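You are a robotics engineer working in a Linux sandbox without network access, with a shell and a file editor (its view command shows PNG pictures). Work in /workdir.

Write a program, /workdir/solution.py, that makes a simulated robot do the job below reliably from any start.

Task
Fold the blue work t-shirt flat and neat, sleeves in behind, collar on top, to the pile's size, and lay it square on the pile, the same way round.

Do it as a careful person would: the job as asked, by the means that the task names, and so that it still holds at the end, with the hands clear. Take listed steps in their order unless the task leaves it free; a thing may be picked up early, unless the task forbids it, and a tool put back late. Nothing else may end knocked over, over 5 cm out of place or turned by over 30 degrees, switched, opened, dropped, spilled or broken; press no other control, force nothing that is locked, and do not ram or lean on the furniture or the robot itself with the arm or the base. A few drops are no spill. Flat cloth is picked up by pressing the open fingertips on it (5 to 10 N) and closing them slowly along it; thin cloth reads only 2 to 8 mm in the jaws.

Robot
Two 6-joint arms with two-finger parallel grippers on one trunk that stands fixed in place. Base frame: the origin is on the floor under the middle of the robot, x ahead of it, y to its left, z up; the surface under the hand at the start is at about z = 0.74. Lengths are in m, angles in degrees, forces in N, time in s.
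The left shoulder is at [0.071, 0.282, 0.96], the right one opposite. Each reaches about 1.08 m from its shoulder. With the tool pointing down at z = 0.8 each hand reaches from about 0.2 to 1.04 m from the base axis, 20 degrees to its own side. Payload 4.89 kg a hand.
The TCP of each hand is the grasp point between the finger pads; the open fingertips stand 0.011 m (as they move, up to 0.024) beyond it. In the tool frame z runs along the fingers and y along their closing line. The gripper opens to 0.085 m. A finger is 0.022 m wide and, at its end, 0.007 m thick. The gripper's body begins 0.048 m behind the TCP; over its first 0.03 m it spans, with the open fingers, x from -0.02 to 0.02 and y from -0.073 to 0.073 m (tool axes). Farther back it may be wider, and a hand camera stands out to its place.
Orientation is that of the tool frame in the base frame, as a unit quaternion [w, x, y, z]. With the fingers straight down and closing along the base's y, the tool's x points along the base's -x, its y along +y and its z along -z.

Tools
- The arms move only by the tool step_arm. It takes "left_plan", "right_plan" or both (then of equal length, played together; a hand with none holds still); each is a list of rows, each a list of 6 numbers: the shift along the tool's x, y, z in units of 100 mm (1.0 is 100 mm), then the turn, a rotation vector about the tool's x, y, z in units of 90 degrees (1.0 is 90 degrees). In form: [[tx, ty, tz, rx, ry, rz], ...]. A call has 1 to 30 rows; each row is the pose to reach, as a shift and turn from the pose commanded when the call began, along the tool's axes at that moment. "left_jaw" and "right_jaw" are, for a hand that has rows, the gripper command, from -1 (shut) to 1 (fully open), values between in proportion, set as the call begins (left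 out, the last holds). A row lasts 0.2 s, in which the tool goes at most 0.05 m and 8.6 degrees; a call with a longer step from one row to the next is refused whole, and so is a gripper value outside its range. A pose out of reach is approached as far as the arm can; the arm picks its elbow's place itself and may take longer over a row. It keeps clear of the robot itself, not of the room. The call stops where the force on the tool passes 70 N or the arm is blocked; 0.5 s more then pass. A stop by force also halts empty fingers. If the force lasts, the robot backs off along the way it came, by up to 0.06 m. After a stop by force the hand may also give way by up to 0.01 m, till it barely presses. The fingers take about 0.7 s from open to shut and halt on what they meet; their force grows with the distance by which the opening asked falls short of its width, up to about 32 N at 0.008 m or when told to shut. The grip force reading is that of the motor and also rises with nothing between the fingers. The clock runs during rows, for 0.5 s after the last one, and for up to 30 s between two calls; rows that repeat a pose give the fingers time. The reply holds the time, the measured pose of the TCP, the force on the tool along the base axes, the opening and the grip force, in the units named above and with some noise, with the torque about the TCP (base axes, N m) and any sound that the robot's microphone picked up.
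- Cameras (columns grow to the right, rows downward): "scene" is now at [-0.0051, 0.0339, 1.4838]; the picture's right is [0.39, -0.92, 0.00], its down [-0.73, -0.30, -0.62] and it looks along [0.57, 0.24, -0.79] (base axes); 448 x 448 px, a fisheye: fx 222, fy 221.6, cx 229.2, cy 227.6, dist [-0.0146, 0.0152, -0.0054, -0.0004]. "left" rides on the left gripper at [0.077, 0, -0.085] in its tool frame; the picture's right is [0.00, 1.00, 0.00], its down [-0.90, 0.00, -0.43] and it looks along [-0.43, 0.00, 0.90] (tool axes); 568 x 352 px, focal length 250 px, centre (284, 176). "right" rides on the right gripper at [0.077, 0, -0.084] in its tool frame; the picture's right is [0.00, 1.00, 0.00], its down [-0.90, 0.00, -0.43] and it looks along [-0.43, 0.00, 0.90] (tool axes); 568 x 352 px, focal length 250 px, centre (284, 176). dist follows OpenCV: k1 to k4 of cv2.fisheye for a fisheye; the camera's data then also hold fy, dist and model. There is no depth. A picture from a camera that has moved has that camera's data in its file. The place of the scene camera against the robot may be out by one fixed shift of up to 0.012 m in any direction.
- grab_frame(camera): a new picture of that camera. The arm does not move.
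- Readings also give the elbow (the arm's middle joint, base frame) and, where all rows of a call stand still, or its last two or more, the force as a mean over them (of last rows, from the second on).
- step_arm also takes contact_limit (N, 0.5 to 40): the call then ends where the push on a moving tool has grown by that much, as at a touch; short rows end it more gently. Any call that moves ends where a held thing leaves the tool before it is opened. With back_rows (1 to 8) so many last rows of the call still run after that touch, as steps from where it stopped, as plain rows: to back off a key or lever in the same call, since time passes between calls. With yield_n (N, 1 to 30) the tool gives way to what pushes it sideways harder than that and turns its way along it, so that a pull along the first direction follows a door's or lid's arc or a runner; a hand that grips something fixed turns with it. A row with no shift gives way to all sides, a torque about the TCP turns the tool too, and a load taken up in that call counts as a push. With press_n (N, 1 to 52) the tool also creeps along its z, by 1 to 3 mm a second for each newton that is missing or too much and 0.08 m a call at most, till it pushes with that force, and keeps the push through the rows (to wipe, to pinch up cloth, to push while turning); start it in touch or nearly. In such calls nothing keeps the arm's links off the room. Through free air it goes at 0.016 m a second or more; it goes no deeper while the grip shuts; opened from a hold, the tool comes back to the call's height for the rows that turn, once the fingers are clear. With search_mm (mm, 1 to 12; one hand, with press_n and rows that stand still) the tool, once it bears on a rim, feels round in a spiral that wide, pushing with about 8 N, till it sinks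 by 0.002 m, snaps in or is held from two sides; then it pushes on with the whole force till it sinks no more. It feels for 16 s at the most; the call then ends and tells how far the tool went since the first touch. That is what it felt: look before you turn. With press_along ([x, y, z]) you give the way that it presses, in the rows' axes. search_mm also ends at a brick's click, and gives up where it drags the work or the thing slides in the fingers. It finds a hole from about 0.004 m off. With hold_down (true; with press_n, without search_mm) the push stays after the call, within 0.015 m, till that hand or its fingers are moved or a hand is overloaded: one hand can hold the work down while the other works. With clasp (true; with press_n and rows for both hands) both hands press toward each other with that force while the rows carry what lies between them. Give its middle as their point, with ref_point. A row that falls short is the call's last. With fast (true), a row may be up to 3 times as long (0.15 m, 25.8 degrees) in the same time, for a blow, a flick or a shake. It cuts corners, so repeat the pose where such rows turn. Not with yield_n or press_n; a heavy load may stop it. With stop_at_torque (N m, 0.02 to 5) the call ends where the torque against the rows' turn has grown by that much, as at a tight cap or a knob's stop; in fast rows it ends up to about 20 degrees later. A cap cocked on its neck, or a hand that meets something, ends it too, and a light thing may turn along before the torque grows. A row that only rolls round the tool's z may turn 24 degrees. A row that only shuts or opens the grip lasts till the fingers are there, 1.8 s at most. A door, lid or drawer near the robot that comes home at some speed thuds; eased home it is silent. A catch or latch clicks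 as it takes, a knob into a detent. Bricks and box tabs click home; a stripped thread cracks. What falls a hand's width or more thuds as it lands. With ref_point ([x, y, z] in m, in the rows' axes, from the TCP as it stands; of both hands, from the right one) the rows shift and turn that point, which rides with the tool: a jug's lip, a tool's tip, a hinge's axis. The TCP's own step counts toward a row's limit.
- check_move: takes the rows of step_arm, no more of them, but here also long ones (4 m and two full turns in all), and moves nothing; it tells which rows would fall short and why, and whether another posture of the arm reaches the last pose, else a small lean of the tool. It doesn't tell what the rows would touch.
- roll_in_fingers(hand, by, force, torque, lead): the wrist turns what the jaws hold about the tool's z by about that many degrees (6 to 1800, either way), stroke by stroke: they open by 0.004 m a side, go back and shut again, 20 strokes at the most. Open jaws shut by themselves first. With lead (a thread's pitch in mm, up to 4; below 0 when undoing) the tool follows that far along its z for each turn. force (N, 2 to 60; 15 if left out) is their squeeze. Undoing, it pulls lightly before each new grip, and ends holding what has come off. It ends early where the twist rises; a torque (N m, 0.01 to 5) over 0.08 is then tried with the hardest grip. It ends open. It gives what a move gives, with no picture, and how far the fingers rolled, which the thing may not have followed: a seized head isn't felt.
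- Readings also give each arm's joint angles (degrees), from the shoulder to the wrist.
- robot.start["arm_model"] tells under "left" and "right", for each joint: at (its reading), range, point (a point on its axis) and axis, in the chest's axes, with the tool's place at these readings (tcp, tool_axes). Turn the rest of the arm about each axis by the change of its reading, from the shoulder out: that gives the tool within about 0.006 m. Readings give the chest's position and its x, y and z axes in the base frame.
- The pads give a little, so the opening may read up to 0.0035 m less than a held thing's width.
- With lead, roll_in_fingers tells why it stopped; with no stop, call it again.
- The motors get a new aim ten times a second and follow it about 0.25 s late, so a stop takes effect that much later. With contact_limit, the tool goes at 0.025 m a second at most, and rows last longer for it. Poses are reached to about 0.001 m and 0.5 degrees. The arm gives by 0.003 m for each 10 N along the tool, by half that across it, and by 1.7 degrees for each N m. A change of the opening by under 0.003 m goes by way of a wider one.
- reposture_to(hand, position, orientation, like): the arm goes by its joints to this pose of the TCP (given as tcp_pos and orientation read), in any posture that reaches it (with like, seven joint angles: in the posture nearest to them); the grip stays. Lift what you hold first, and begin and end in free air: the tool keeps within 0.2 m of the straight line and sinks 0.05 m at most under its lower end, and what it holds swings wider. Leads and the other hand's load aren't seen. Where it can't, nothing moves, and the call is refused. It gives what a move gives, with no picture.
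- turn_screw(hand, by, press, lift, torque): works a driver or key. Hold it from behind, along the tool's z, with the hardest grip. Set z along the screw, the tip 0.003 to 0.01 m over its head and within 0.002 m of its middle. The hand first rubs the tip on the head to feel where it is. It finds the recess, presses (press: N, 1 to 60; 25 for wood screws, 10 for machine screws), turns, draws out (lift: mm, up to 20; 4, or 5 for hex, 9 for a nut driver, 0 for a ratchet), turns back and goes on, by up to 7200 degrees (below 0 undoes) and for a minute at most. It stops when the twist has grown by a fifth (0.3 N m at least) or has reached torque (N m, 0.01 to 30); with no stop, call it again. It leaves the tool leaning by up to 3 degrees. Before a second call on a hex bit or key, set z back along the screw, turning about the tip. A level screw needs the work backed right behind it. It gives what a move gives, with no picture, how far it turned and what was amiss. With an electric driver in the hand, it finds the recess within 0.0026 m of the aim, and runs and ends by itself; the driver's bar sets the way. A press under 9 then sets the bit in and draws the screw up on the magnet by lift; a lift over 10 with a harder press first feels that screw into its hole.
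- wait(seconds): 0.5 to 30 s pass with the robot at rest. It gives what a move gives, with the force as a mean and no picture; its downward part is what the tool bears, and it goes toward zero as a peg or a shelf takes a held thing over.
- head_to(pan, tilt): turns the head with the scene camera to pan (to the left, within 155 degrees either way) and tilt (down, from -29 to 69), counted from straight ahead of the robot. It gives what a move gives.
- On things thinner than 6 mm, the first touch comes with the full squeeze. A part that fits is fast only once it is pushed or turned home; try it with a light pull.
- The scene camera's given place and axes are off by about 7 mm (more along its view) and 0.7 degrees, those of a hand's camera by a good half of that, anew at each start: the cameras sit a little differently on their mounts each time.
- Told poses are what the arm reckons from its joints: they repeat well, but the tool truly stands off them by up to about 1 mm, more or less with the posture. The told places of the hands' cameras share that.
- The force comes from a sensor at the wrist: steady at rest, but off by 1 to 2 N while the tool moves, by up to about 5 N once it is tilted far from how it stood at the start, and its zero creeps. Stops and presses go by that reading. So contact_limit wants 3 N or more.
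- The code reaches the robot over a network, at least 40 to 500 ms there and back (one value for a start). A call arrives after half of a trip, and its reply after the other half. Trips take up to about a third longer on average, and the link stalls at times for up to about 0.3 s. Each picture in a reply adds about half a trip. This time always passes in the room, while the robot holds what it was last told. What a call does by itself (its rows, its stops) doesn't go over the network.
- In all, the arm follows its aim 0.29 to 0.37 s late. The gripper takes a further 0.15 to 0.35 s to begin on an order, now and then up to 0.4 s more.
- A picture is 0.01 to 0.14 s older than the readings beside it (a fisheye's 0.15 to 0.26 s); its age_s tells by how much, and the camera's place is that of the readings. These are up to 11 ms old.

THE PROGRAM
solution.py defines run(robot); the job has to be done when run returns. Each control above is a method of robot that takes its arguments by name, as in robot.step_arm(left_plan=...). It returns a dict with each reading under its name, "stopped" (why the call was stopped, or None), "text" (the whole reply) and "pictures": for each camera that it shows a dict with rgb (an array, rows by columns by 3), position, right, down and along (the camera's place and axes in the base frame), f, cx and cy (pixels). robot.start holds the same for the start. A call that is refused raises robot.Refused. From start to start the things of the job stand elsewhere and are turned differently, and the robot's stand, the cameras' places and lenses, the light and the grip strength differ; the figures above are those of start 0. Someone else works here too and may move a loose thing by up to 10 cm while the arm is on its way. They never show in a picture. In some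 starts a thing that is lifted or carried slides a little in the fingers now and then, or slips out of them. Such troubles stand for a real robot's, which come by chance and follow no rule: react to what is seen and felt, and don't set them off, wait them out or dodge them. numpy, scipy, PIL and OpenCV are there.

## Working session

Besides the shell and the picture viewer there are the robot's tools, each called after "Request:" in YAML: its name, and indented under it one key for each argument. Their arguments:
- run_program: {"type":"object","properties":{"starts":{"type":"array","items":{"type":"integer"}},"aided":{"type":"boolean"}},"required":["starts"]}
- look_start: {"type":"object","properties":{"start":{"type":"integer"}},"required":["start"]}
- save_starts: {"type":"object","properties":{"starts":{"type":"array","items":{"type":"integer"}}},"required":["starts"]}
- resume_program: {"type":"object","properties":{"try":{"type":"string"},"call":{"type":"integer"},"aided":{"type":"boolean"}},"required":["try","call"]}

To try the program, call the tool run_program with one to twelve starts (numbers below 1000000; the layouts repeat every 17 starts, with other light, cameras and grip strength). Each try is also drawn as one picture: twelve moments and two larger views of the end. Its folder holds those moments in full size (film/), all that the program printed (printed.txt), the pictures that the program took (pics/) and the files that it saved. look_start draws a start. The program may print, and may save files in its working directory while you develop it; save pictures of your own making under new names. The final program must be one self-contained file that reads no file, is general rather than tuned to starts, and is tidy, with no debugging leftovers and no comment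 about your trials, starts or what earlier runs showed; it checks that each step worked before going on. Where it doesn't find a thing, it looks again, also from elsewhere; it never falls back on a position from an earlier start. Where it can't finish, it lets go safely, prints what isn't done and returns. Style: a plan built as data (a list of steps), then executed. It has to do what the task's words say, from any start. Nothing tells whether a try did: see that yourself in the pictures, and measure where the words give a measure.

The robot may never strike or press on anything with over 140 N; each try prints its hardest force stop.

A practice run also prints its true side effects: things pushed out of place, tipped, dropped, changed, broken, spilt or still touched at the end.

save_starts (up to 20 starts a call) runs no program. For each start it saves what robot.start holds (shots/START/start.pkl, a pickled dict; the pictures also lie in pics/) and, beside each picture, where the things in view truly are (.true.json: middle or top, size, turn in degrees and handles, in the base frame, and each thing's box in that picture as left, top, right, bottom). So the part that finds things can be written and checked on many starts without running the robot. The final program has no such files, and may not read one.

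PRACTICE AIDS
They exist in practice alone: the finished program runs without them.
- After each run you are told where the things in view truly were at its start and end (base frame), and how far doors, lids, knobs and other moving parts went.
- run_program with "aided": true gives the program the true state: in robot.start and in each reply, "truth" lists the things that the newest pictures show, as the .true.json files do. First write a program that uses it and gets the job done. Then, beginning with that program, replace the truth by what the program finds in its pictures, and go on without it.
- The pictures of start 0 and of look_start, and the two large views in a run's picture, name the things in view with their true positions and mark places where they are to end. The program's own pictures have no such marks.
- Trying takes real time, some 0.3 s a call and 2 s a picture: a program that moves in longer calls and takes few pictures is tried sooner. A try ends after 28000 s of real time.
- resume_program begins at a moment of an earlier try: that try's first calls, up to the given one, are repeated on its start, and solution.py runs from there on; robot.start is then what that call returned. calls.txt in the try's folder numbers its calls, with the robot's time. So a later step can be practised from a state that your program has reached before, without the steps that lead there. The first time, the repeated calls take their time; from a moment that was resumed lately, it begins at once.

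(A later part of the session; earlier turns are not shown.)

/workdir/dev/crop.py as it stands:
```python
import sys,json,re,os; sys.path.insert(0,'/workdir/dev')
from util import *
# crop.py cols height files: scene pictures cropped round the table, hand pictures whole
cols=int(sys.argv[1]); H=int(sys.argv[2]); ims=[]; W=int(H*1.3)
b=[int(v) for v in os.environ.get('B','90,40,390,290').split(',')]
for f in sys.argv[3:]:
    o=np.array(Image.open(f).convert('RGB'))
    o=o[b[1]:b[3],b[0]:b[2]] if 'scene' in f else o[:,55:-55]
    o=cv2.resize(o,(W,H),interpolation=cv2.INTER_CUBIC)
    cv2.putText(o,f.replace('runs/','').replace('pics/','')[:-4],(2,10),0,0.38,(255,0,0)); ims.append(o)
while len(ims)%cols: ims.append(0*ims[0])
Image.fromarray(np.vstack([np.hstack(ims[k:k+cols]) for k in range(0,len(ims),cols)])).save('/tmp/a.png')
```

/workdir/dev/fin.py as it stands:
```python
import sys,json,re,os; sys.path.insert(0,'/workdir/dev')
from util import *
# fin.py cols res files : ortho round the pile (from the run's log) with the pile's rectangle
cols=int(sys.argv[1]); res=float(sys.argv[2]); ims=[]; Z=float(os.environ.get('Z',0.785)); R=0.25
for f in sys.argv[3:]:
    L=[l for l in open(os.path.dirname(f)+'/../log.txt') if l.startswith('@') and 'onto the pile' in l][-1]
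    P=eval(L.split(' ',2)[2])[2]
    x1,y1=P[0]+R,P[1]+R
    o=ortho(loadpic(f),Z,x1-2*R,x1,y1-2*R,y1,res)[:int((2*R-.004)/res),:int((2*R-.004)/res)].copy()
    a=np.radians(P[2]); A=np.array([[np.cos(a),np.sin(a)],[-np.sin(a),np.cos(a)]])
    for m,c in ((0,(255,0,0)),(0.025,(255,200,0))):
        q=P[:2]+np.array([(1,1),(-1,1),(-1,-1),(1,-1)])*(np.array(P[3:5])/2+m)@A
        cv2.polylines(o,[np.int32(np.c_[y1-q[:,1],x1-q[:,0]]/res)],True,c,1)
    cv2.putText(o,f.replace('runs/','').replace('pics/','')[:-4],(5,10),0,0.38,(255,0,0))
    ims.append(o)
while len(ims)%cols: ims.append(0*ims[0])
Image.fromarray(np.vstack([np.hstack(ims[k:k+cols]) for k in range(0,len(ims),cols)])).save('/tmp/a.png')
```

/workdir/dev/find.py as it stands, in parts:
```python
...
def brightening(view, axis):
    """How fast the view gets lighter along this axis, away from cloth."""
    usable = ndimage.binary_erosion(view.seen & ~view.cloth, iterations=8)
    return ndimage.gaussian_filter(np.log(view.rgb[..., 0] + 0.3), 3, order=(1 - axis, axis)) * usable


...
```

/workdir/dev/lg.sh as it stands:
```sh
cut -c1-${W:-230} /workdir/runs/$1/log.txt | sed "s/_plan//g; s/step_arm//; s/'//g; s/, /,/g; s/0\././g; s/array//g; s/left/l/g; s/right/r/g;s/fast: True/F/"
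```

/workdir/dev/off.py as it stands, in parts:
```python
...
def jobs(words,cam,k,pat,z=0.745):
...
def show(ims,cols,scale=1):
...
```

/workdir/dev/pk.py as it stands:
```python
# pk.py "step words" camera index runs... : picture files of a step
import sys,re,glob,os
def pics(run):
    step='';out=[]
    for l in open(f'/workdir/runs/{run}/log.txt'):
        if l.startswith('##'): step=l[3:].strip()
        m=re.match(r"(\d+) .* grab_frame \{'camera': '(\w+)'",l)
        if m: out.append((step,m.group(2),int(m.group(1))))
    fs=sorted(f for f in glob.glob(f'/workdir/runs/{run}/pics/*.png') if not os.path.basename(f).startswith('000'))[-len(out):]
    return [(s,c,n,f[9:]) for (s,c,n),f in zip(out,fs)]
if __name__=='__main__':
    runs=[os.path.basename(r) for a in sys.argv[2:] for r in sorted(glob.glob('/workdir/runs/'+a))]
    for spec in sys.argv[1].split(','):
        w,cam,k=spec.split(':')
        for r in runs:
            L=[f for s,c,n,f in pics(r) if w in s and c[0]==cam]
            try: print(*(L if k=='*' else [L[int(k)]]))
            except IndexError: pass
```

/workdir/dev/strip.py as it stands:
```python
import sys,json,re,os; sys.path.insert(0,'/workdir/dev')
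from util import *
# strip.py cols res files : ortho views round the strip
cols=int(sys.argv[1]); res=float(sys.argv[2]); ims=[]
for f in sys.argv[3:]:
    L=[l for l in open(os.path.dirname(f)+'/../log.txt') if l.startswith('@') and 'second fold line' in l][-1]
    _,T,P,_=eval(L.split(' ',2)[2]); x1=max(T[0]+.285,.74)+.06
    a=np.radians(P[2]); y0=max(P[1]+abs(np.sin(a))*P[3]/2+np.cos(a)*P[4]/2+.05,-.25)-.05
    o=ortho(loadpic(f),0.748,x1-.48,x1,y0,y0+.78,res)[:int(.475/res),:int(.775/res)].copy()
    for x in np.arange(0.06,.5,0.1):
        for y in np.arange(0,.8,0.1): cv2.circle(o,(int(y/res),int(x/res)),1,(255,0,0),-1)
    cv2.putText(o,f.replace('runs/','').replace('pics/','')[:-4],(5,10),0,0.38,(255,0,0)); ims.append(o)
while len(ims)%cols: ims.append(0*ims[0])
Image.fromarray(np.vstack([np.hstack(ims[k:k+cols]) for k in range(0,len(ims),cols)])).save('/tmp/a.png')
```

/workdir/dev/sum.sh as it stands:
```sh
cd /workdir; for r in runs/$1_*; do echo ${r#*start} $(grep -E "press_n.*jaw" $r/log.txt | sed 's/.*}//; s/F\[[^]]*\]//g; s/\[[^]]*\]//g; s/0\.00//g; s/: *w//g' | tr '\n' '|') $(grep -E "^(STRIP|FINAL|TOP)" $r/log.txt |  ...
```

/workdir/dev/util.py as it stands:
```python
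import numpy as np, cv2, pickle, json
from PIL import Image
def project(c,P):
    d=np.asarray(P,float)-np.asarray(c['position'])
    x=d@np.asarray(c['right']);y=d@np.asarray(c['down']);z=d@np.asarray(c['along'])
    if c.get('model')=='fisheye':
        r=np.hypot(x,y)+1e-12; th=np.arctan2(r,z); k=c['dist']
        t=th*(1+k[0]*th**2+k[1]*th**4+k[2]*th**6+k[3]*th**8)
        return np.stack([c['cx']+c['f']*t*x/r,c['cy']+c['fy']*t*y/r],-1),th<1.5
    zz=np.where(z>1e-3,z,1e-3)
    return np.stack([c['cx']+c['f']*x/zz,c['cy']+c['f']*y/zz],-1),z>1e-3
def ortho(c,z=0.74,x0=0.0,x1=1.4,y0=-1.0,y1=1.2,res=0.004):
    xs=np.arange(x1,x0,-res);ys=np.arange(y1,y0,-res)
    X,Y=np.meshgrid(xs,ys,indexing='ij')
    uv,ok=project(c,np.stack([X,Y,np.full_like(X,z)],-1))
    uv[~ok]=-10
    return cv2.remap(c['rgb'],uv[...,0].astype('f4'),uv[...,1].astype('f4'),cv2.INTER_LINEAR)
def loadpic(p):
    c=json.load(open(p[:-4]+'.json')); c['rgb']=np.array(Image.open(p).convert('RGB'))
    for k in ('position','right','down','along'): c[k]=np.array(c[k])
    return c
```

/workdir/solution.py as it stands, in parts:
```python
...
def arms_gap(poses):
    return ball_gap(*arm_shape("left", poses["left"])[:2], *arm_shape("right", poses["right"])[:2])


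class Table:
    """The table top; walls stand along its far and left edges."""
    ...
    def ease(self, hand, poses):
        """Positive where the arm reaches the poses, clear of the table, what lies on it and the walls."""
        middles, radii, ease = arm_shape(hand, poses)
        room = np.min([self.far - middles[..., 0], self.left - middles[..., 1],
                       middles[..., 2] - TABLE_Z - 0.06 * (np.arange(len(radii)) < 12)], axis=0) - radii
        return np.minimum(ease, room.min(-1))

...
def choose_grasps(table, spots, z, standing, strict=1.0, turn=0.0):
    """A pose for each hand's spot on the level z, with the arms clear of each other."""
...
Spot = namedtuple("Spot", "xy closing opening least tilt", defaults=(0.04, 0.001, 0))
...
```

```bash
cd /workdir; cp dev/job.py dev/job_030.py; sh dev/sum.sh 030; grep -h DRAW runs/030*/log.txt | tr '\n' ' '; rm -f /tmp/a.png; Z=0.795 python3 dev/fin.py 4 0.00105 $(python3 dev/pk.py "check the folded:r:0" "030_*"); W=230 sh dev/lg.sh 030_start215 | grep -v "^@" | tail -42
```

```text
201 l65 | r37 | l31 | l41 r44 | l41 | r37 | l41 | r37 | l44 r82 | TOP .780 STRIP .272 .297 FINAL .038 153 [-.002 -.048]
204 l43 | r31 | l35 | l35 r31 | l23 | r35 | l43 | r39 | l62 r74 | TOP .780 STRIP .265 .290 FINAL .032 116 [ .007 -.025]
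206 l44 | r53 | l33 | l4 r35 | l4 | r53 | l35 | r44 | l55 r77 | TOP .781 STRIP .260 .282 FINAL .036 120 [ .001 -.009]
208 l33 | r4 | l4 | l35 r33 | l44 | r35 | l35 | r35 | l59 r79 | TOP .779 STRIP .266 .294 FINAL .018 133 [ .017 -.015]
210 l68 | r47 | l36 | l44 r44 | l47 | r44 | l36 | r39 | l6 r73 | TOP .780 STRIP .275 .297 FINAL .034 124 [ .005 -.036]
212 l37 | r27 | l37 | l37 r41 | l31 | r31 | l41 | r41 | l65 r71 | TOP .780 STRIP .293 .309 FINAL .030 159 [.006 .014]
215 l36 | r36 | TOP .780
216 l44 | r48 | l36 | l41 r41 | l27 | r41 | l36 | r36 | l68 r8 | TOP .780 STRIP .272 .289 FINAL .015 198 [.007 .002]
DRAW -0.009 DRAW -0.018586158729853534 DRAW -0.009 DRAW -0.009 DRAW -0.009 DRAW -0.044000000000000004 DRAW -0.009 21 [53r 32.0s]  {l: 1} l:[.446,.107,.764] F[-.4,-.7,4.2] w.0348 
22 [76r 34.4s]  {press_n: 6.3,l: 1,l_jaw: -1.0} l:[.447,.108,.765] F[.1,1.0,7.8] w.0036 
23 [87r 35.6s]  {l: 1} l:[.446,.108,.788] F[-.1,-.3,-.2] w.0036 
## let the shirt hang out
24 [131r 4.2s]  {r: 18,l: 18} l:[.548,.142,1.58] F[.2,-1.0,-.3] w.0036 r:[.449,-.449,1.139] F[.1,-.5,-.8] w.0853 
25 [136r 4.2s] grab_frame {camera: scene} taken 
26 [178r 46.0s]  {F,l: 9} l:[.549,.142,1.58] F[.1,-1.1,-1.0] w.0036 
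27 [181r 46.0s] grab_frame {camera: scene} taken 
## bring the pile within reach of both hands
## spread the shirt by its diagonal
28 [229r 51.7s]  {r: 17,l: 17} l:[.549,.492,1.15] F[-.2,-.7,-.1] w.0036 r:[.45,-.451,1.14] F[.8,-1.0,-.9] w.0853 
29 [248r 54.0s]  {F,r: 6,r_jaw: 1.0} r:[.497,.023,1.069] F[.0,-.5,-.9] w.0853 
30 [252r 54.0s] grab_frame {camera: r} taken 
31 [269r 56.6s]  {F,r: 5,r_jaw: -.06} r:[.593,.057,.865] F[.5,-.7,-.3] w.0403 
32 [273r 56.6s] grab_frame {camera: r} taken 
33 [290r 59.0s]  {r: 4} r:[.593,.057,.78] F[.1,-.8,-.4] w.0403 
34 [301r 6.3s]  {r: 2} r:[.592,.056,.766] F[.5,-.6,1.1] w.0403 
35 [310r 61.5s]  {r: 1} r:[.592,.056,.766] F[-.5,-1.2,2.5] w.0403 
36 [333r 64.2s]  {press_n: 5.1,r: 1,r_jaw: -1.0} r:[.592,.057,.767] F[1.3,-1.2,5.1] w.0036 
37 [344r 65.3s]  {r: 1} r:[.592,.056,.79] F[-.2,.0,-1.4] w.0031 
38 [382r 69.3s]  {r: 15,l: 15} l:[.379,.461,1.34] F[-.1,-.5,-.4] w.0036 r:[.379,.023,1.339] F[.7,-.3,-1.5] w.0031 
39 [391r 7.5s]  {r: 1,l: 1} l:[.379,.486,1.34] F[.0,-.9,-.1] w.0036 r:[.379,-.002,1.339] F[.1,.0,-.7] w.0031 
40 [402r 72.5s]  {r: 1,l: 1} l:[.379,.511,1.339] F[-.5,-1.4,.0] w.0036 r:[.379,-.026,1.339] F[.4,-.2,-.9] w.0031 
41 [409r 73.7s]  {r: 1,l: 1} l:[.379,.536,1.339] F[-.6,-1.2,.3] w.0036 r:[.38,-.052,1.339] F[1.1,-.2,-1.3] w.0031 
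42 [416r 74.8s]  {r: 1,l: 1} l:[.379,.561,1.339] F[-.6,-1.1,-.4] w.0036 r:[.379,-.076,1.339] F[-.1,.9,-1.4] w.0031 
43 [424r 76.0s]  {r: 1,l: 1} l:[.379,.586,1.339] F[-.6,-1.6,-.5] w.0036 r:[.38,-.102,1.339] F[.8,-.3,-1.6] w.0031 
44 [433r 77.1s]  {r: 1,l: 1} l:[.379,.611,1.339] F[.0,-1.8,.0] w.0036 r:[.38,-.126,1.34] F[1.0,.8,-.8] w.0031 
45 [441r 78.3s]  {r: 1,l: 1} l:[.378,.617,1.339] F[-.3,-1.9,.0] w.0036 r:[.379,-.132,1.339] F[-.1,.5,-1.5] w.0031 
46 [475r 82.1s]  {r: 17,l: 17} l:[.811,.613,.927] F[-.1,2.4,-.5] w.0036 r:[.81,-.132,.929] F[-1.0,1.6,-.4] w.0031 the l forearm leant on something,up to 58 N stops so far: 1 sto
47 [480r 82.1s] grab_frame {camera: scene} taken 
## put the shirt down and clear the hands
48 [497r 84.4s]  {l: 1,l_jaw: -.06} l:[.813,.614,.925] F[-.6,-.5,.5] w.0395 the l forearm leant on something,up to 16 N stops so far: 1 
49 [507r 85.8s]  {l: 3} l:[.812,.613,.951] F[.0,-.7,.7] w.0395 the l forearm leant on something,up to 24 N stops so far: 2 stopped in row 3 (l hand): the arm was blocked; the commanded pose is n
50 [510r 85.8s] grab_frame {camera: scene} taken 
## put the shirt down and clear the hands
51 [536r 89.3s]  {l: 10,l_jaw: 1.0} l:[.449,.45,1.139] F[.4,-.9,.8] w.0853 the l forearm leant on something,up to 9 N stops so far: 2 
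52 [601r 96.3s]  {r: 30} r:[.552,.08,.94] F[.7,-.3,-1.2] w.0031 stops so far: 2 
53 [618r 98.1s]  {r: 4} r:[.549,-.038,.79] F[.3,.2,-1.0] w.0031 stops so far: 2 
54 [635r 99.8s]  {r: 1,r_jaw: .18} r:[.55,-.038,.79] F[.1,-.3,-1.1] w.0497 stops so far: 2 
55 [649r 101.4s]  {r: 3} r:[.552,-.038,.88] F[.1,-1.0,-.2] w.0497 stops so far: 2 
56 [654r 104.9s]  {r: 12,r_jaw: 1.0,l: 12,l_jaw: 1.0} l:[.45,.45,1.139] F[-.6,-.7,.3] w.0853 r:[.454,-.451,1.141] F[.4,-.3,-.6] w.0853 stops so far: 2 
## push the pile back to its place
```

View /tmp/a.png

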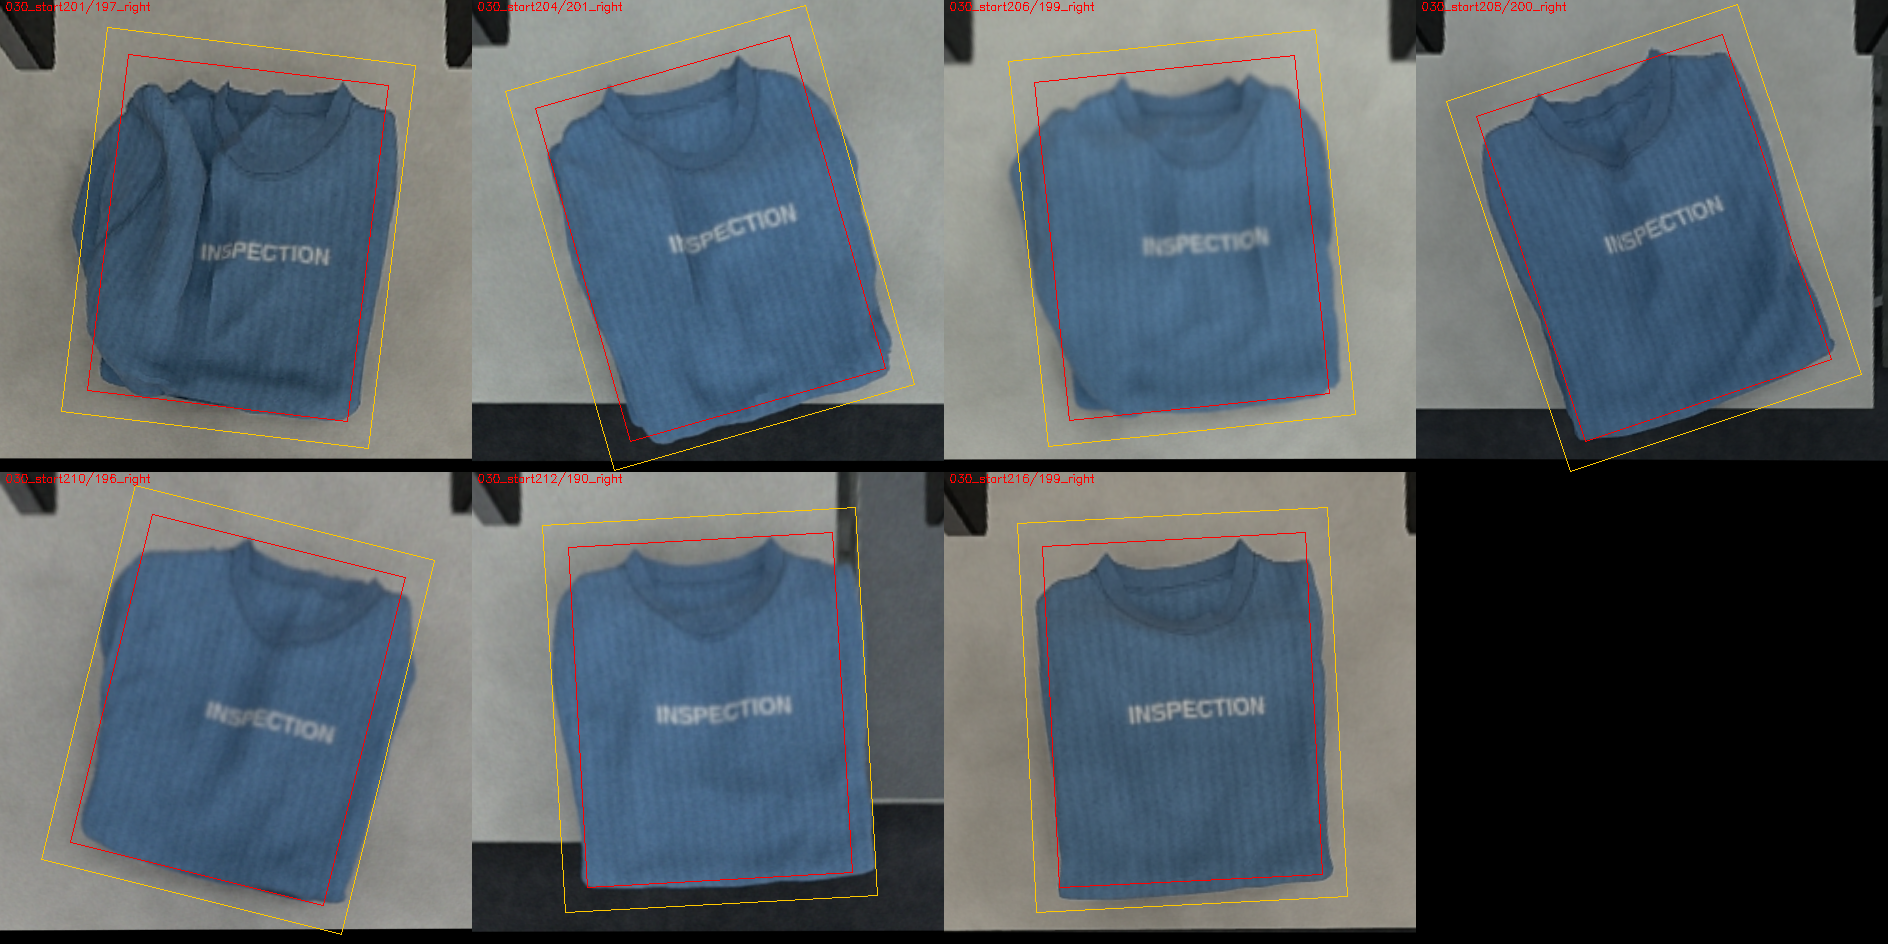

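```bash
cd /workdir
for r in runs/030_*; do echo ${r#*start} $(grep "^@" $r/log.txt | sed -n 2p | sed "s/.*shirt', //"); done; rm -f /tmp/a.png; B=170,40,400,217 python3 dev/crop.py 6 240 $(for r in 201 204 208 212 216 210; do python3 dev/pk.py "onto the pile:s:0,onto the pile:l:0,onto the pile:r:0" "030_start$r"; done)
```

```text
201 [0.2325, 0.9525, -0.8371, 0.5654], [0.4919, -0.5427, -15.9148, 0.3556, 0.2753], [])
204 [0.53, 1.3175, -0.7047, 0.7378], [0.8285, -0.408, 16.5089, 0.3639, 0.2778], [])
206 [0.1825, 0.93, -0.837, 0.5655], [0.477, -0.5377, 5.9289, 0.3567, 0.2743], [])
208 [0.525, 1.2725, -0.5848, 0.8552], [0.8569, -0.2994, 18.9981, 0.3597, 0.2726], [])
210 [0.2325, 0.9875, -0.691, 0.6765], [0.5095, -0.3835, -14.5097, 0.3544, 0.2738], [])
212 [0.5775, 1.3375, -0.4387, 0.9413], [0.8456, -0.0417, -7.2188, 0.3579, 0.2782], [])
215 [0.335, 1.1175, -0.6952, 0.7548], [0.6036, -0.2962, 0.0369, 0.3621, 0.2771], [])
216 [0.43, 1.2125, -0.7886, 0.6089], [0.6964, -0.3813, 3.3607, 0.3588, 0.2766], [])
```

View /tmp/a.png

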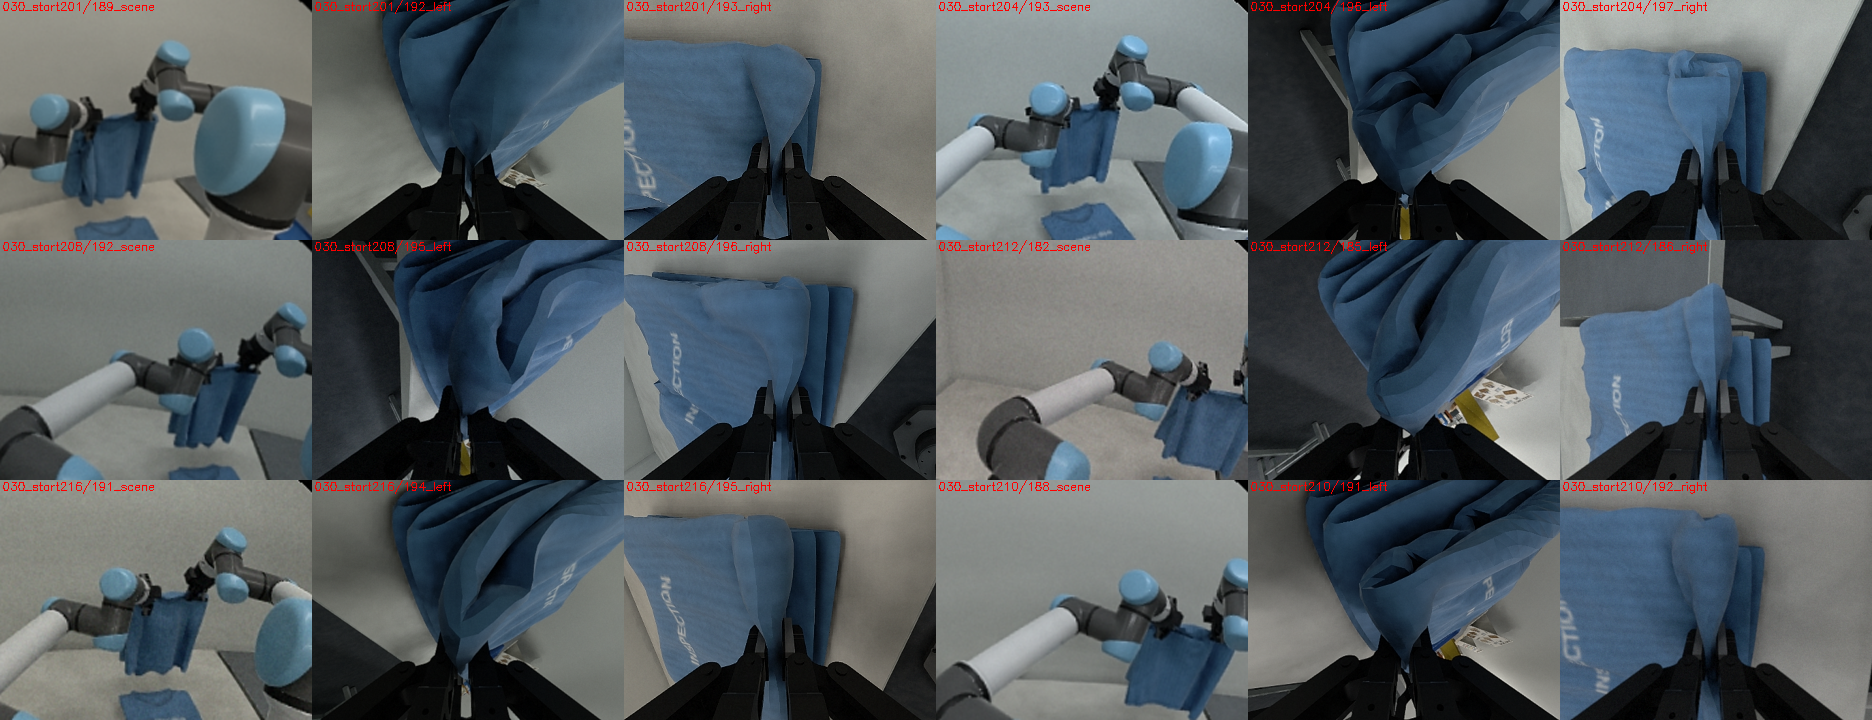

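```bash
cd /workdir && rm -f /tmp/a.png; python3 - <<'E'
import sys; sys.path.insert(0,'dev')
from off import *
ims=[]
for j in jobs("look at the table","l",0,"030_* 029_* 026_*",0.74):
    v=j.view; T=j.table; y=v.xy[0,:,1]; x=v.xy[:,0,0]
    b=brightening(v,1)*((v.xy[...,0]>T.near+.03)&(v.xy[...,0]<T.far-.08)); s=b.sum(0)*(abs(y-T.left)<.09)
    n=int(j.name.split('start')[1].split('/')[0])
    print(n,n%17,T.left,y[s.argmin()].round(3),s.min().round(1),'| right',T.right, 'near',T.near,'far',T.far)
    if j.name.startswith('030'): ims.append(v.rgb[:,-330:])
show(ims,4,1.2)
E
```

```text
51 0 0.7145 0.702 -9.4 | right -0.7155 near 0.51 far 1.29
53 2 0.5703 0.563 -9.1 | right -0.8197 near 0.1875 far 0.9375
55 4 0.7899 0.797 -1.5 | right -0.5976 near 0.505 far 1.2625
56 5 0.7216 0.707 -9.6 | right -0.6884 near 0.2175 far 0.975
60 9 0.74 0.747 -0.9 | right -0.6625 near 0.4525 far 1.22
61 10 0.688 0.695 -7.2 | right -0.7095 near 0.235 far 0.99
62 11 0.6948 0.702 -7.0 | right -0.7027 near 0.32 far 1.075
66 15 0.7179 0.703 -10.8 | right -0.6946 near 0.235 far 0.9975
69 1 0.5982 0.606 -8.6 | right -0.8018 near 0.4225 far 1.19
71 3 0.7135 0.711 -8.2 | right -0.6915 near 0.4075 far 1.1675
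75 7 0.7221 0.7 -8.4 | right -0.6829 near 0.515 far 1.2975
76 8 0.978 0.956 -7.8 | right -0.467 near 0.5775 far 1.3875
80 12 0.6305 0.603 -7.1 | right -0.787 near 0.415 far 1.1875
81 13 0.7153 0.698 -8.5 | right -0.6897 near 0.42 far 1.195
82 14 0.566 0.558 -10.1 | right -0.829 near 0.1725 far 0.935
84 16 0.8693 0.857 -7.6 | right -0.5632 near 0.4875 far 1.2875
201 14 0.5654 0.558 -11.0 | right -0.8346 near 0.1925 far 0.9525
204 0 0.7378 0.7 -8.8 | right -0.6922 near 0.515 far 1.3175
206 2 0.5655 0.558 -9.1 | right -0.822 near 0.1825 far 0.93
208 4 0.8552 0.793 -8.6 | right -0.5698 near 0.5 far 1.2725
210 6 0.6765 0.634 -0.1 | right -0.7335 near 0.2275 far 0.9875
212 8 0.9413 0.949 -4.4 | right -0.4512 near 0.5675 far 1.3375
215 11 0.7548 0.695 -7.9 | right -0.6777 near 0.335 far 1.1175
216 12 0.6089 0.601 -8.2 | right -0.8011 near 0.425 far 1.2125
```

View /tmp/a.png

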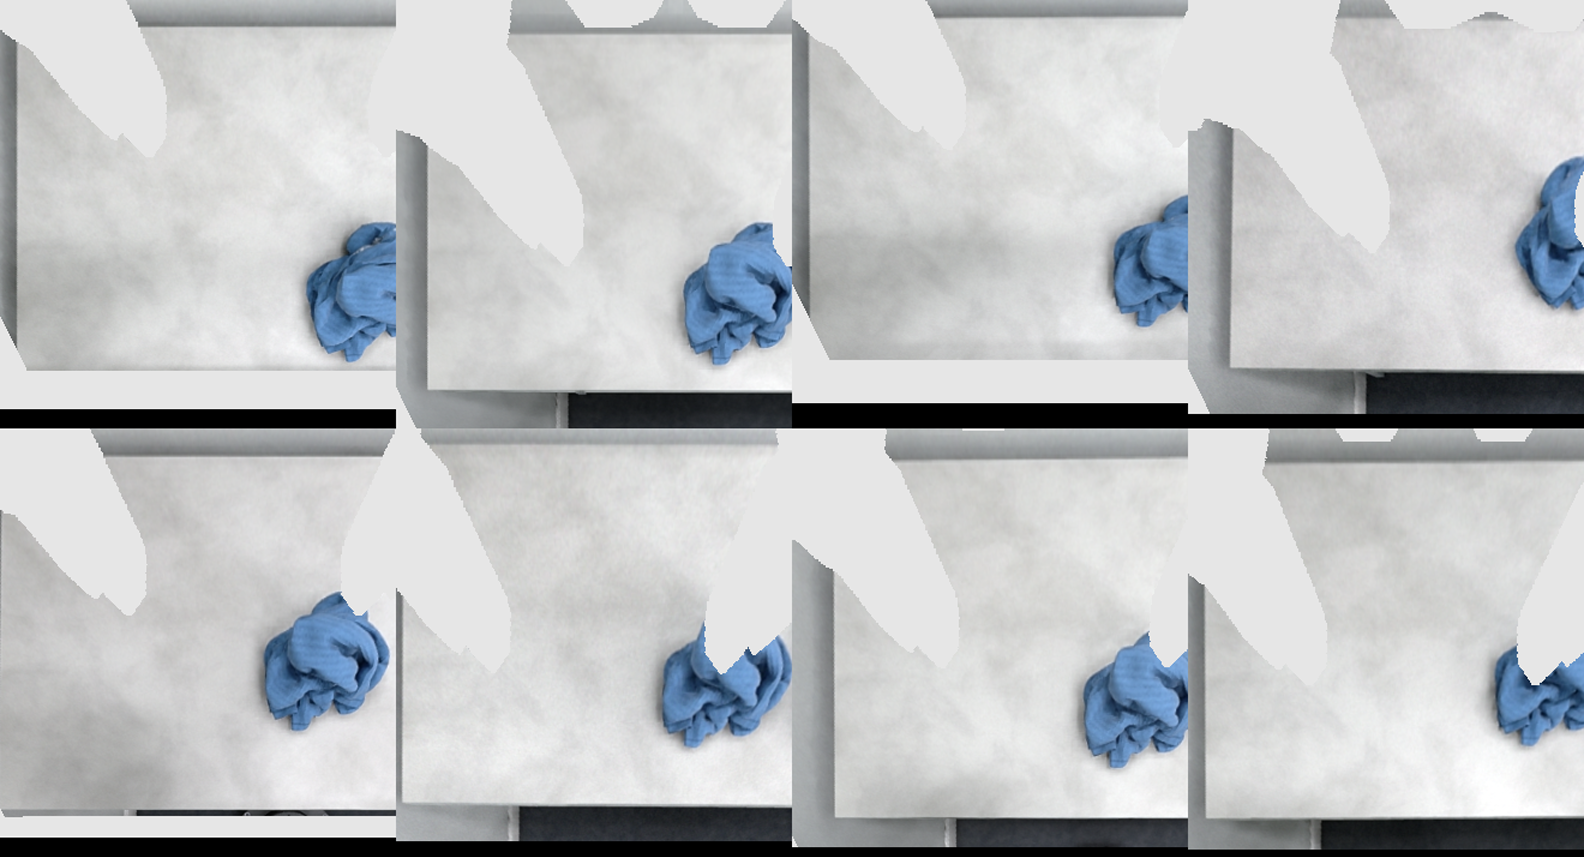

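```bash
cd /workdir && for r in runs/030_*; do echo ${r#*start} $(grep "^@.*onto the pile" $r/log.txt | sed "s/.*pile', //; s/, \['.*//") $(grep -B4 "^## fold the shirt onto" $r/log.txt | grep press_n | sed 's/.*}//') $(grep TILT $r/log.txt | sed 's/TILT//; s/\. */ /g' | cut -c1-38); done;  rm -f /tmp/a.png; python3 dev/strip.py 4 0.0017 $(python3 dev/pk.py "pinch the second:l:0,pinch the cross:l:0" "030_*")
```

```text
201 [0.2325, 0.9525, -0.8371, 0.5654], [0.553, -0.4073, -6.9148, 0.3556, 0.2753] l:[0.558, 0.121, 0.768] F[1.7, -0.8, 8.3] w0.0044 r:[0.691, 0.119, 0.768] F[0.2, 1.4, 5.1] w0.0082 0 [-1 35 -1 ] [179 -0 0 ] [-1 35 -1 ]
204 [0.53, 1.3175, -0.7047, 0.7378], [0.6997, -0.3388, 16.0089, 0.3639, 0.2778] l:[0.618, 0.21, 0.769] F[3.4, 1.7, 9.4] w0.0062 r:[0.749, 0.208, 0.769] F[1.1, 2.4, 3.8] w0.0074 0 [-1 35 -1 ] [179 10 -0 ] [-1 35 -1
206 [0.1825, 0.93, -0.837, 0.5655], [0.5472, -0.448, 5.9289, 0.3567, 0.2743] l:[0.568, 0.071, 0.769] F[3.5, 2.8, 10.0] w0.0055 r:[0.689, 0.072, 0.769] F[-1.5, 1.6, 5.7] w0.0077 0 001 [-1 35 -0 ] [179 -0 0 ] [ 4 23
208 [0.525, 1.2725, -0.5848, 0.8552], [0.7081, -0.3305, 18.4981, 0.3597, 0.2726] l:[0.608, 0.194, 0.769] F[2.3, -0.4, 6.4] w0.0059 r:[0.734, 0.194, 0.768] F[0.5, 0.6, 5.3] w0.0079 0 [ 0 35 0 ] [180 -0 -0 ] [ 0 35 0 ]
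210 [0.2325, 0.9875, -0.691, 0.6765], [0.5388, -0.3775, -14.0097, 0.3544, 0.2738] l:[0.54, 0.166, 0.769] F[2.5, 3.0, 10.8] w0.006 r:[0.679, 0.164, 0.769] F[0.7, 2.0, 6.5] w0.0073 0 [-1 35 -1 ] [179 -0 0 ] [-1 23 -0 ]
212 [0.5775, 1.3375, -0.4387, 0.9413], [0.7162, -0.2949, 3.2812, 0.3579, 0.2782] l:[0.631, 0.212, 0.767] F[2.9, -1.6, 13.2] w0.0065 r:[0.78, 0.21, 0.77] F[2.9, -0.9, 7.9] w0.0071 0 01 [-11 39 -8 ] [179 20 -0 ] [-11 3
215
216 [0.43, 1.2125, -0.7886, 0.6089], [0.6602, -0.3603, 2.8607, 0.3588, 0.2766] l:[0.552, 0.141, 0.769] F[6.5, 3.0, 11.2] w0.0068 r:[0.686, 0.142, 0.769] F[0.0, 1.7, 5.2] w0.008 0 013 [ 0 35 0 ] [180 -0 -0 ] [ 0 35
```

View /tmp/a.png

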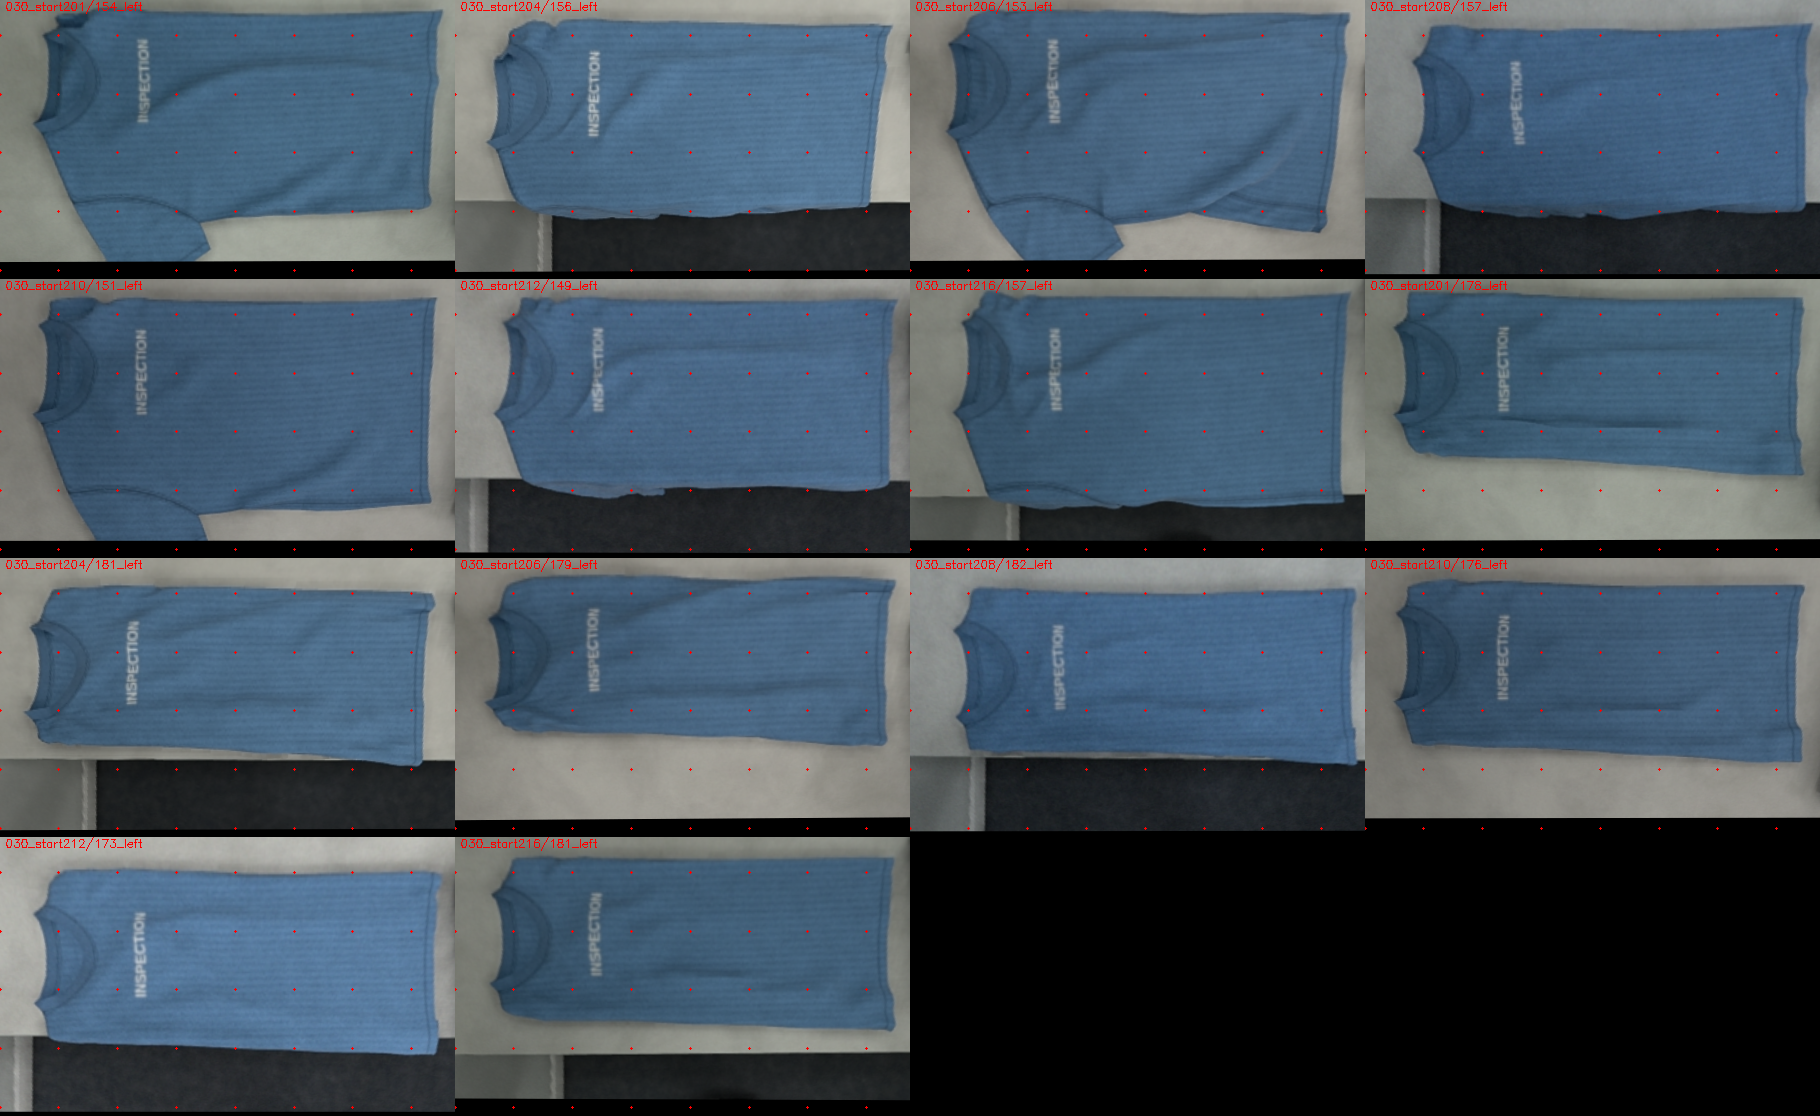

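```bash
cd /workdir && python3 - <<'E'
import solution as S, numpy as np
T=S.Table(.575,1.33,-.44,.95)
for y in (.21,.195,.18,.165):
  for il,ir in ((.066,.072),(.06,.072),(.06,.08),(.055,.085)):
    try:
        g=S.choose_grasps(T,{'left':S.Spot((.865-.272+il,y),90,.085,tilt=35),'right':S.Spot((.865-ir,y),90,.085)},.743,None,3,-90)
        print(y,il,ir,g['left'][3:].round(),g['right'][3:].round(),S.arms_gap(g).round(3),T.ease('right',g['right']).round(3))
    except Exception as e: print(y,il,ir,e)
E
for r in 029_start71 029_start75 029_start81 029_start69 030_start201 030_start206 030_start210 030_start216; do echo $r; W=200 sh dev/lg.sh $r | grep -B6 "^## fold the shirt onto" | head -5 | sed 's/\[[0-9]*r [0-9.]*s\]//' | grep -v grab; done
```

```text
0.21 0.066 0.072 [-20.  38. -14.] [180.  20.  -0.] 0.038 0.008
0.21 0.06 0.072 [-20.  38. -14.] [180.  20.  -0.] 0.041 0.008
0.21 0.06 0.08 [-20.  38. -14.] [180.  20.  -0.] 0.037 0.011
0.21 0.055 0.085 [-20.  38. -14.] [180.  20.  -0.] 0.038 0.011
0.195 0.066 0.072 [-20.  38. -14.] [180.  20.  -0.] 0.037 0.011
0.195 0.06 0.072 [-20.  38. -14.] [180.  20.  -0.] 0.04 0.011
0.195 0.06 0.08 [-0. 35. -0.] [190.  10.   2.] 0.049 0.002
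0.195 0.055 0.085 [-0. 35. -0.] [180.  10.  -0.] 0.047 0.001
0.18 0.066 0.072 [ 0. 35.  0.] [180.  10.  -0.] 0.047 0.001
0.18 0.06 0.072 [ 0. 35.  0.] [180.  10.  -0.] 0.051 0.001
0.18 0.06 0.08 [ 0. 35.  0.] [180.  10.   0.] 0.046 0.008
0.18 0.055 0.085 [-0. 35. -0.] [180.  10.   0.] 0.046 0.011
0.165 0.066 0.072 [-0. 35. -0.] [180.  10.  -0.] 0.046 0.011
0.165 0.06 0.072 [ 0. 35.  0.] [180.  10.  -0.] 0.05 0.011
0.165 0.06 0.08 [ 0. 35.  0.] [180.  10.   0.] 0.045 0.011
0.165 0.055 0.085 [ 0. 35.  0.] [180.  10.  -0.] 0.045 0.011
029_start71
163   {r: 4,l: 4} l:[.573,.222,.769] F[-3.1,1.9,-.8] w.0848 r:[.694,.224,.769] F[.1,-.1,.1] w.0853 
164   {r: 2,l: 2} l:[.574,.221,.758] F[-1.1,1.2,9.2] w.0857 r:[.693,.223,.756] F[-.4,-.2,4.4] w.0853 
165   {r: 1,l: 1} l:[.574,.221,.758] F[-1.7,2.0,8.0] w.0857 r:[.693,.223,.756] F[-.6,-.6,5.3] w.0857 
166   {r: 1,l: 1} l:[.574,.221,.758] F[-1.9,1.9,6.4] w.0857 r:[.693,.223,.756] F[-.9,-.5,5.3] w.0857 
167   {press_n: 5.15,l: 1,l_jaw: -1.0,r: 1,r_jaw: -1.0} l:[.568,.22,.77] F[.1,-1.3,8.6] w.0076 r:[.694,.223,.769] F[1.0,.5,
029_start75
151   {r: 4,l: 4} l:[.63,.234,.768] F[-.9,1.2,-.9] w.0852 r:[.747,.231,.77] F[-.5,-.4,.7] w.0852 
152   {r: 2,l: 2} l:[.63,.232,.758] F[.2,1.4,8.1] w.0856 r:[.747,.232,.757] F[-.6,-.5,3.9] w.0856 
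153   {r: 1,l: 1} l:[.629,.232,.758] F[1.4,1.9,6.3] w.0856 r:[.747,.232,.757] F[-1.1,-.8,4.2] w.0856 
154   {press_n: 5.4,l: 1,l_jaw: -1.0,r: 1,r_jaw: -1.0} l:[.623,.232,.77] F[2.2,-.5,7.6] w.0072 r:[.745,.233,.77] F[-1.9,1.3,
029_start81
153   {r: 4,l: 4} l:[.579,.226,.768] F[.9,.7,.4] w.0847 r:[.689,.222,.769] F[.2,.2,-.7] w.0851 
154   {r: 2,l: 2} l:[.579,.225,.758] F[1.4,1.2,9.6] w.0856 r:[.69,.224,.756] F[-.7,-.9,3.6] w.0851 
155   {r: 1,l: 1} l:[.579,.225,.758] F[1.0,1.4,8.9] w.0856 r:[.69,.224,.756] F[-.7,-.7,3.8] w.0851 
156   {r: 1,l: 1} l:[.579,.225,.758] F[.8,.7,6.8] w.0856 r:[.69,.224,.756] F[-1.4,-1.2,5.6] w.0856 
157   {press_n: 5.35,l: 1,l_jaw: -1.0,r: 1,r_jaw: -1.0} l:[.574,.225,.77] F[3.9,1.6,1.0] w.0077 r:[.69,.224,.769] F[-.5,-.7
029_start69
152   {r: 4,l: 4} l:[.578,.127,.769] F[.1,-1.3,.6] w.0851 r:[.693,.127,.769] F[.7,-.6,.2] w.0851 
153   {r: 2,l: 2} l:[.579,.127,.758] F[-1.0,-1.1,9.0] w.0855 r:[.694,.128,.757] F[-1.5,-.6,3.4] w.0851 
154   {r: 1,l: 1} l:[.579,.127,.758] F[-1.3,-.9,7.5] w.0855 r:[.694,.128,.756] F[-2.5,-1.1,5.2] w.0855 
155   {press_n: 5.9,l: 1,l_jaw: -1.0,r: 1,r_jaw: -1.0} l:[.575,.128,.77] F[2.4,.6,8.6] w.0079 r:[.696,.128,.77] F[-.5,-.7,
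030_start201
152   {F,r: 10,r_jaw: 1.0,l: 10,l_jaw: 1.0} l:[.507,.124,.835] F[.3,.6,-.4] w.0847 r:[.69,.119,.854] F[.7,.6,.
154   {r: 4,l: 4} l:[.565,.122,.767] F[-.8,-.2,-.8] w.0847 r:[.691,.118,.769] F[-.4,.6,.4] w.0853 
155   {r: 2,l: 2} l:[.565,.122,.758] F[1.3,.8,5.6] w.0853 r:[.691,.119,.755] F[1.0,-.1,3.1] w.0853 
156   {press_n: 5.3,l: 1,l_jaw: -1.0,r: 1,r_jaw: -1.0} l:[.558,.121,.768] F[1.7,-.8,8.3] w.0044 r:[.691,.119,.768] F[.2,1.4,
030_start206
156   {r: 4,l: 4} l:[.573,.071,.77] F[1.5,.6,-.3] w.0847 r:[.689,.07,.769] F[.1,.2,.3] w.0851 
157   {r: 3,l: 3} l:[.573,.07,.758] F[1.2,1.9,8.0] w.0851 r:[.688,.07,.755] F[1.0,-.3,3.8] w.0851 
158   {r: 1,l: 1} l:[.573,.07,.758] F[2.5,.4,6.1] w.0856 r:[.689,.07,.755] F[.7,-.2,3.9] w.0851 
159   {press_n: 5.5,l: 1,l_jaw: -1.0,r: 1,r_jaw: -1.0} l:[.568,.071,.769] F[3.5,2.8,1.0] w.0055 r:[.689,.072,.769] F[-1.5,1.6
030_start210
152   {r: 4,l: 4} l:[.546,.166,.769] F[.5,.7,1.6] w.0848 r:[.679,.163,.769] F[-.4,.0,.5] w.0853 
153   {r: 2,l: 2} l:[.547,.166,.758] F[-.2,1.9,1.1] w.0855 r:[.678,.163,.756] F[-.8,.0,3.3] w.0853 
154   {r: 1,l: 1} l:[.546,.166,.758] F[-.4,1.0,9.0] w.0855 r:[.678,.163,.755] F[-.8,-.1,4.1] w.0853 
155   {press_n: 6.55,l: 1,l_jaw: -1.0,r: 1,r_jaw: -1.0} l:[.54,.166,.769] F[2.5,3.0,1.8] w.006 r:[.679,.164,.769] F[.7,2.0,
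030_start216
154   {r: 4,l: 4} l:[.554,.142,.769] F[2.9,-.2,-2.0] w.0852 r:[.687,.14,.768] F[.8,.6,-.1] w.0852 
155   {r: 2,l: 2} l:[.556,.141,.758] F[2.1,2.6,8.8] w.0857 r:[.685,.141,.756] F[.7,-.4,2.4] w.0852 
156   {r: 1,l: 1} l:[.556,.141,.758] F[2.4,3.1,4.3] w.0857 r:[.685,.141,.755] F[.1,-.3,4.0] w.0852 
157   {press_n: 4.45,l: 1,l_jaw: -1.0,r: 1,r_jaw: -1.0} l:[.552,.141,.769] F[6.5,3.0,11.2] w.0068 r:[.686,.142,.769] F[.0,1.7
```

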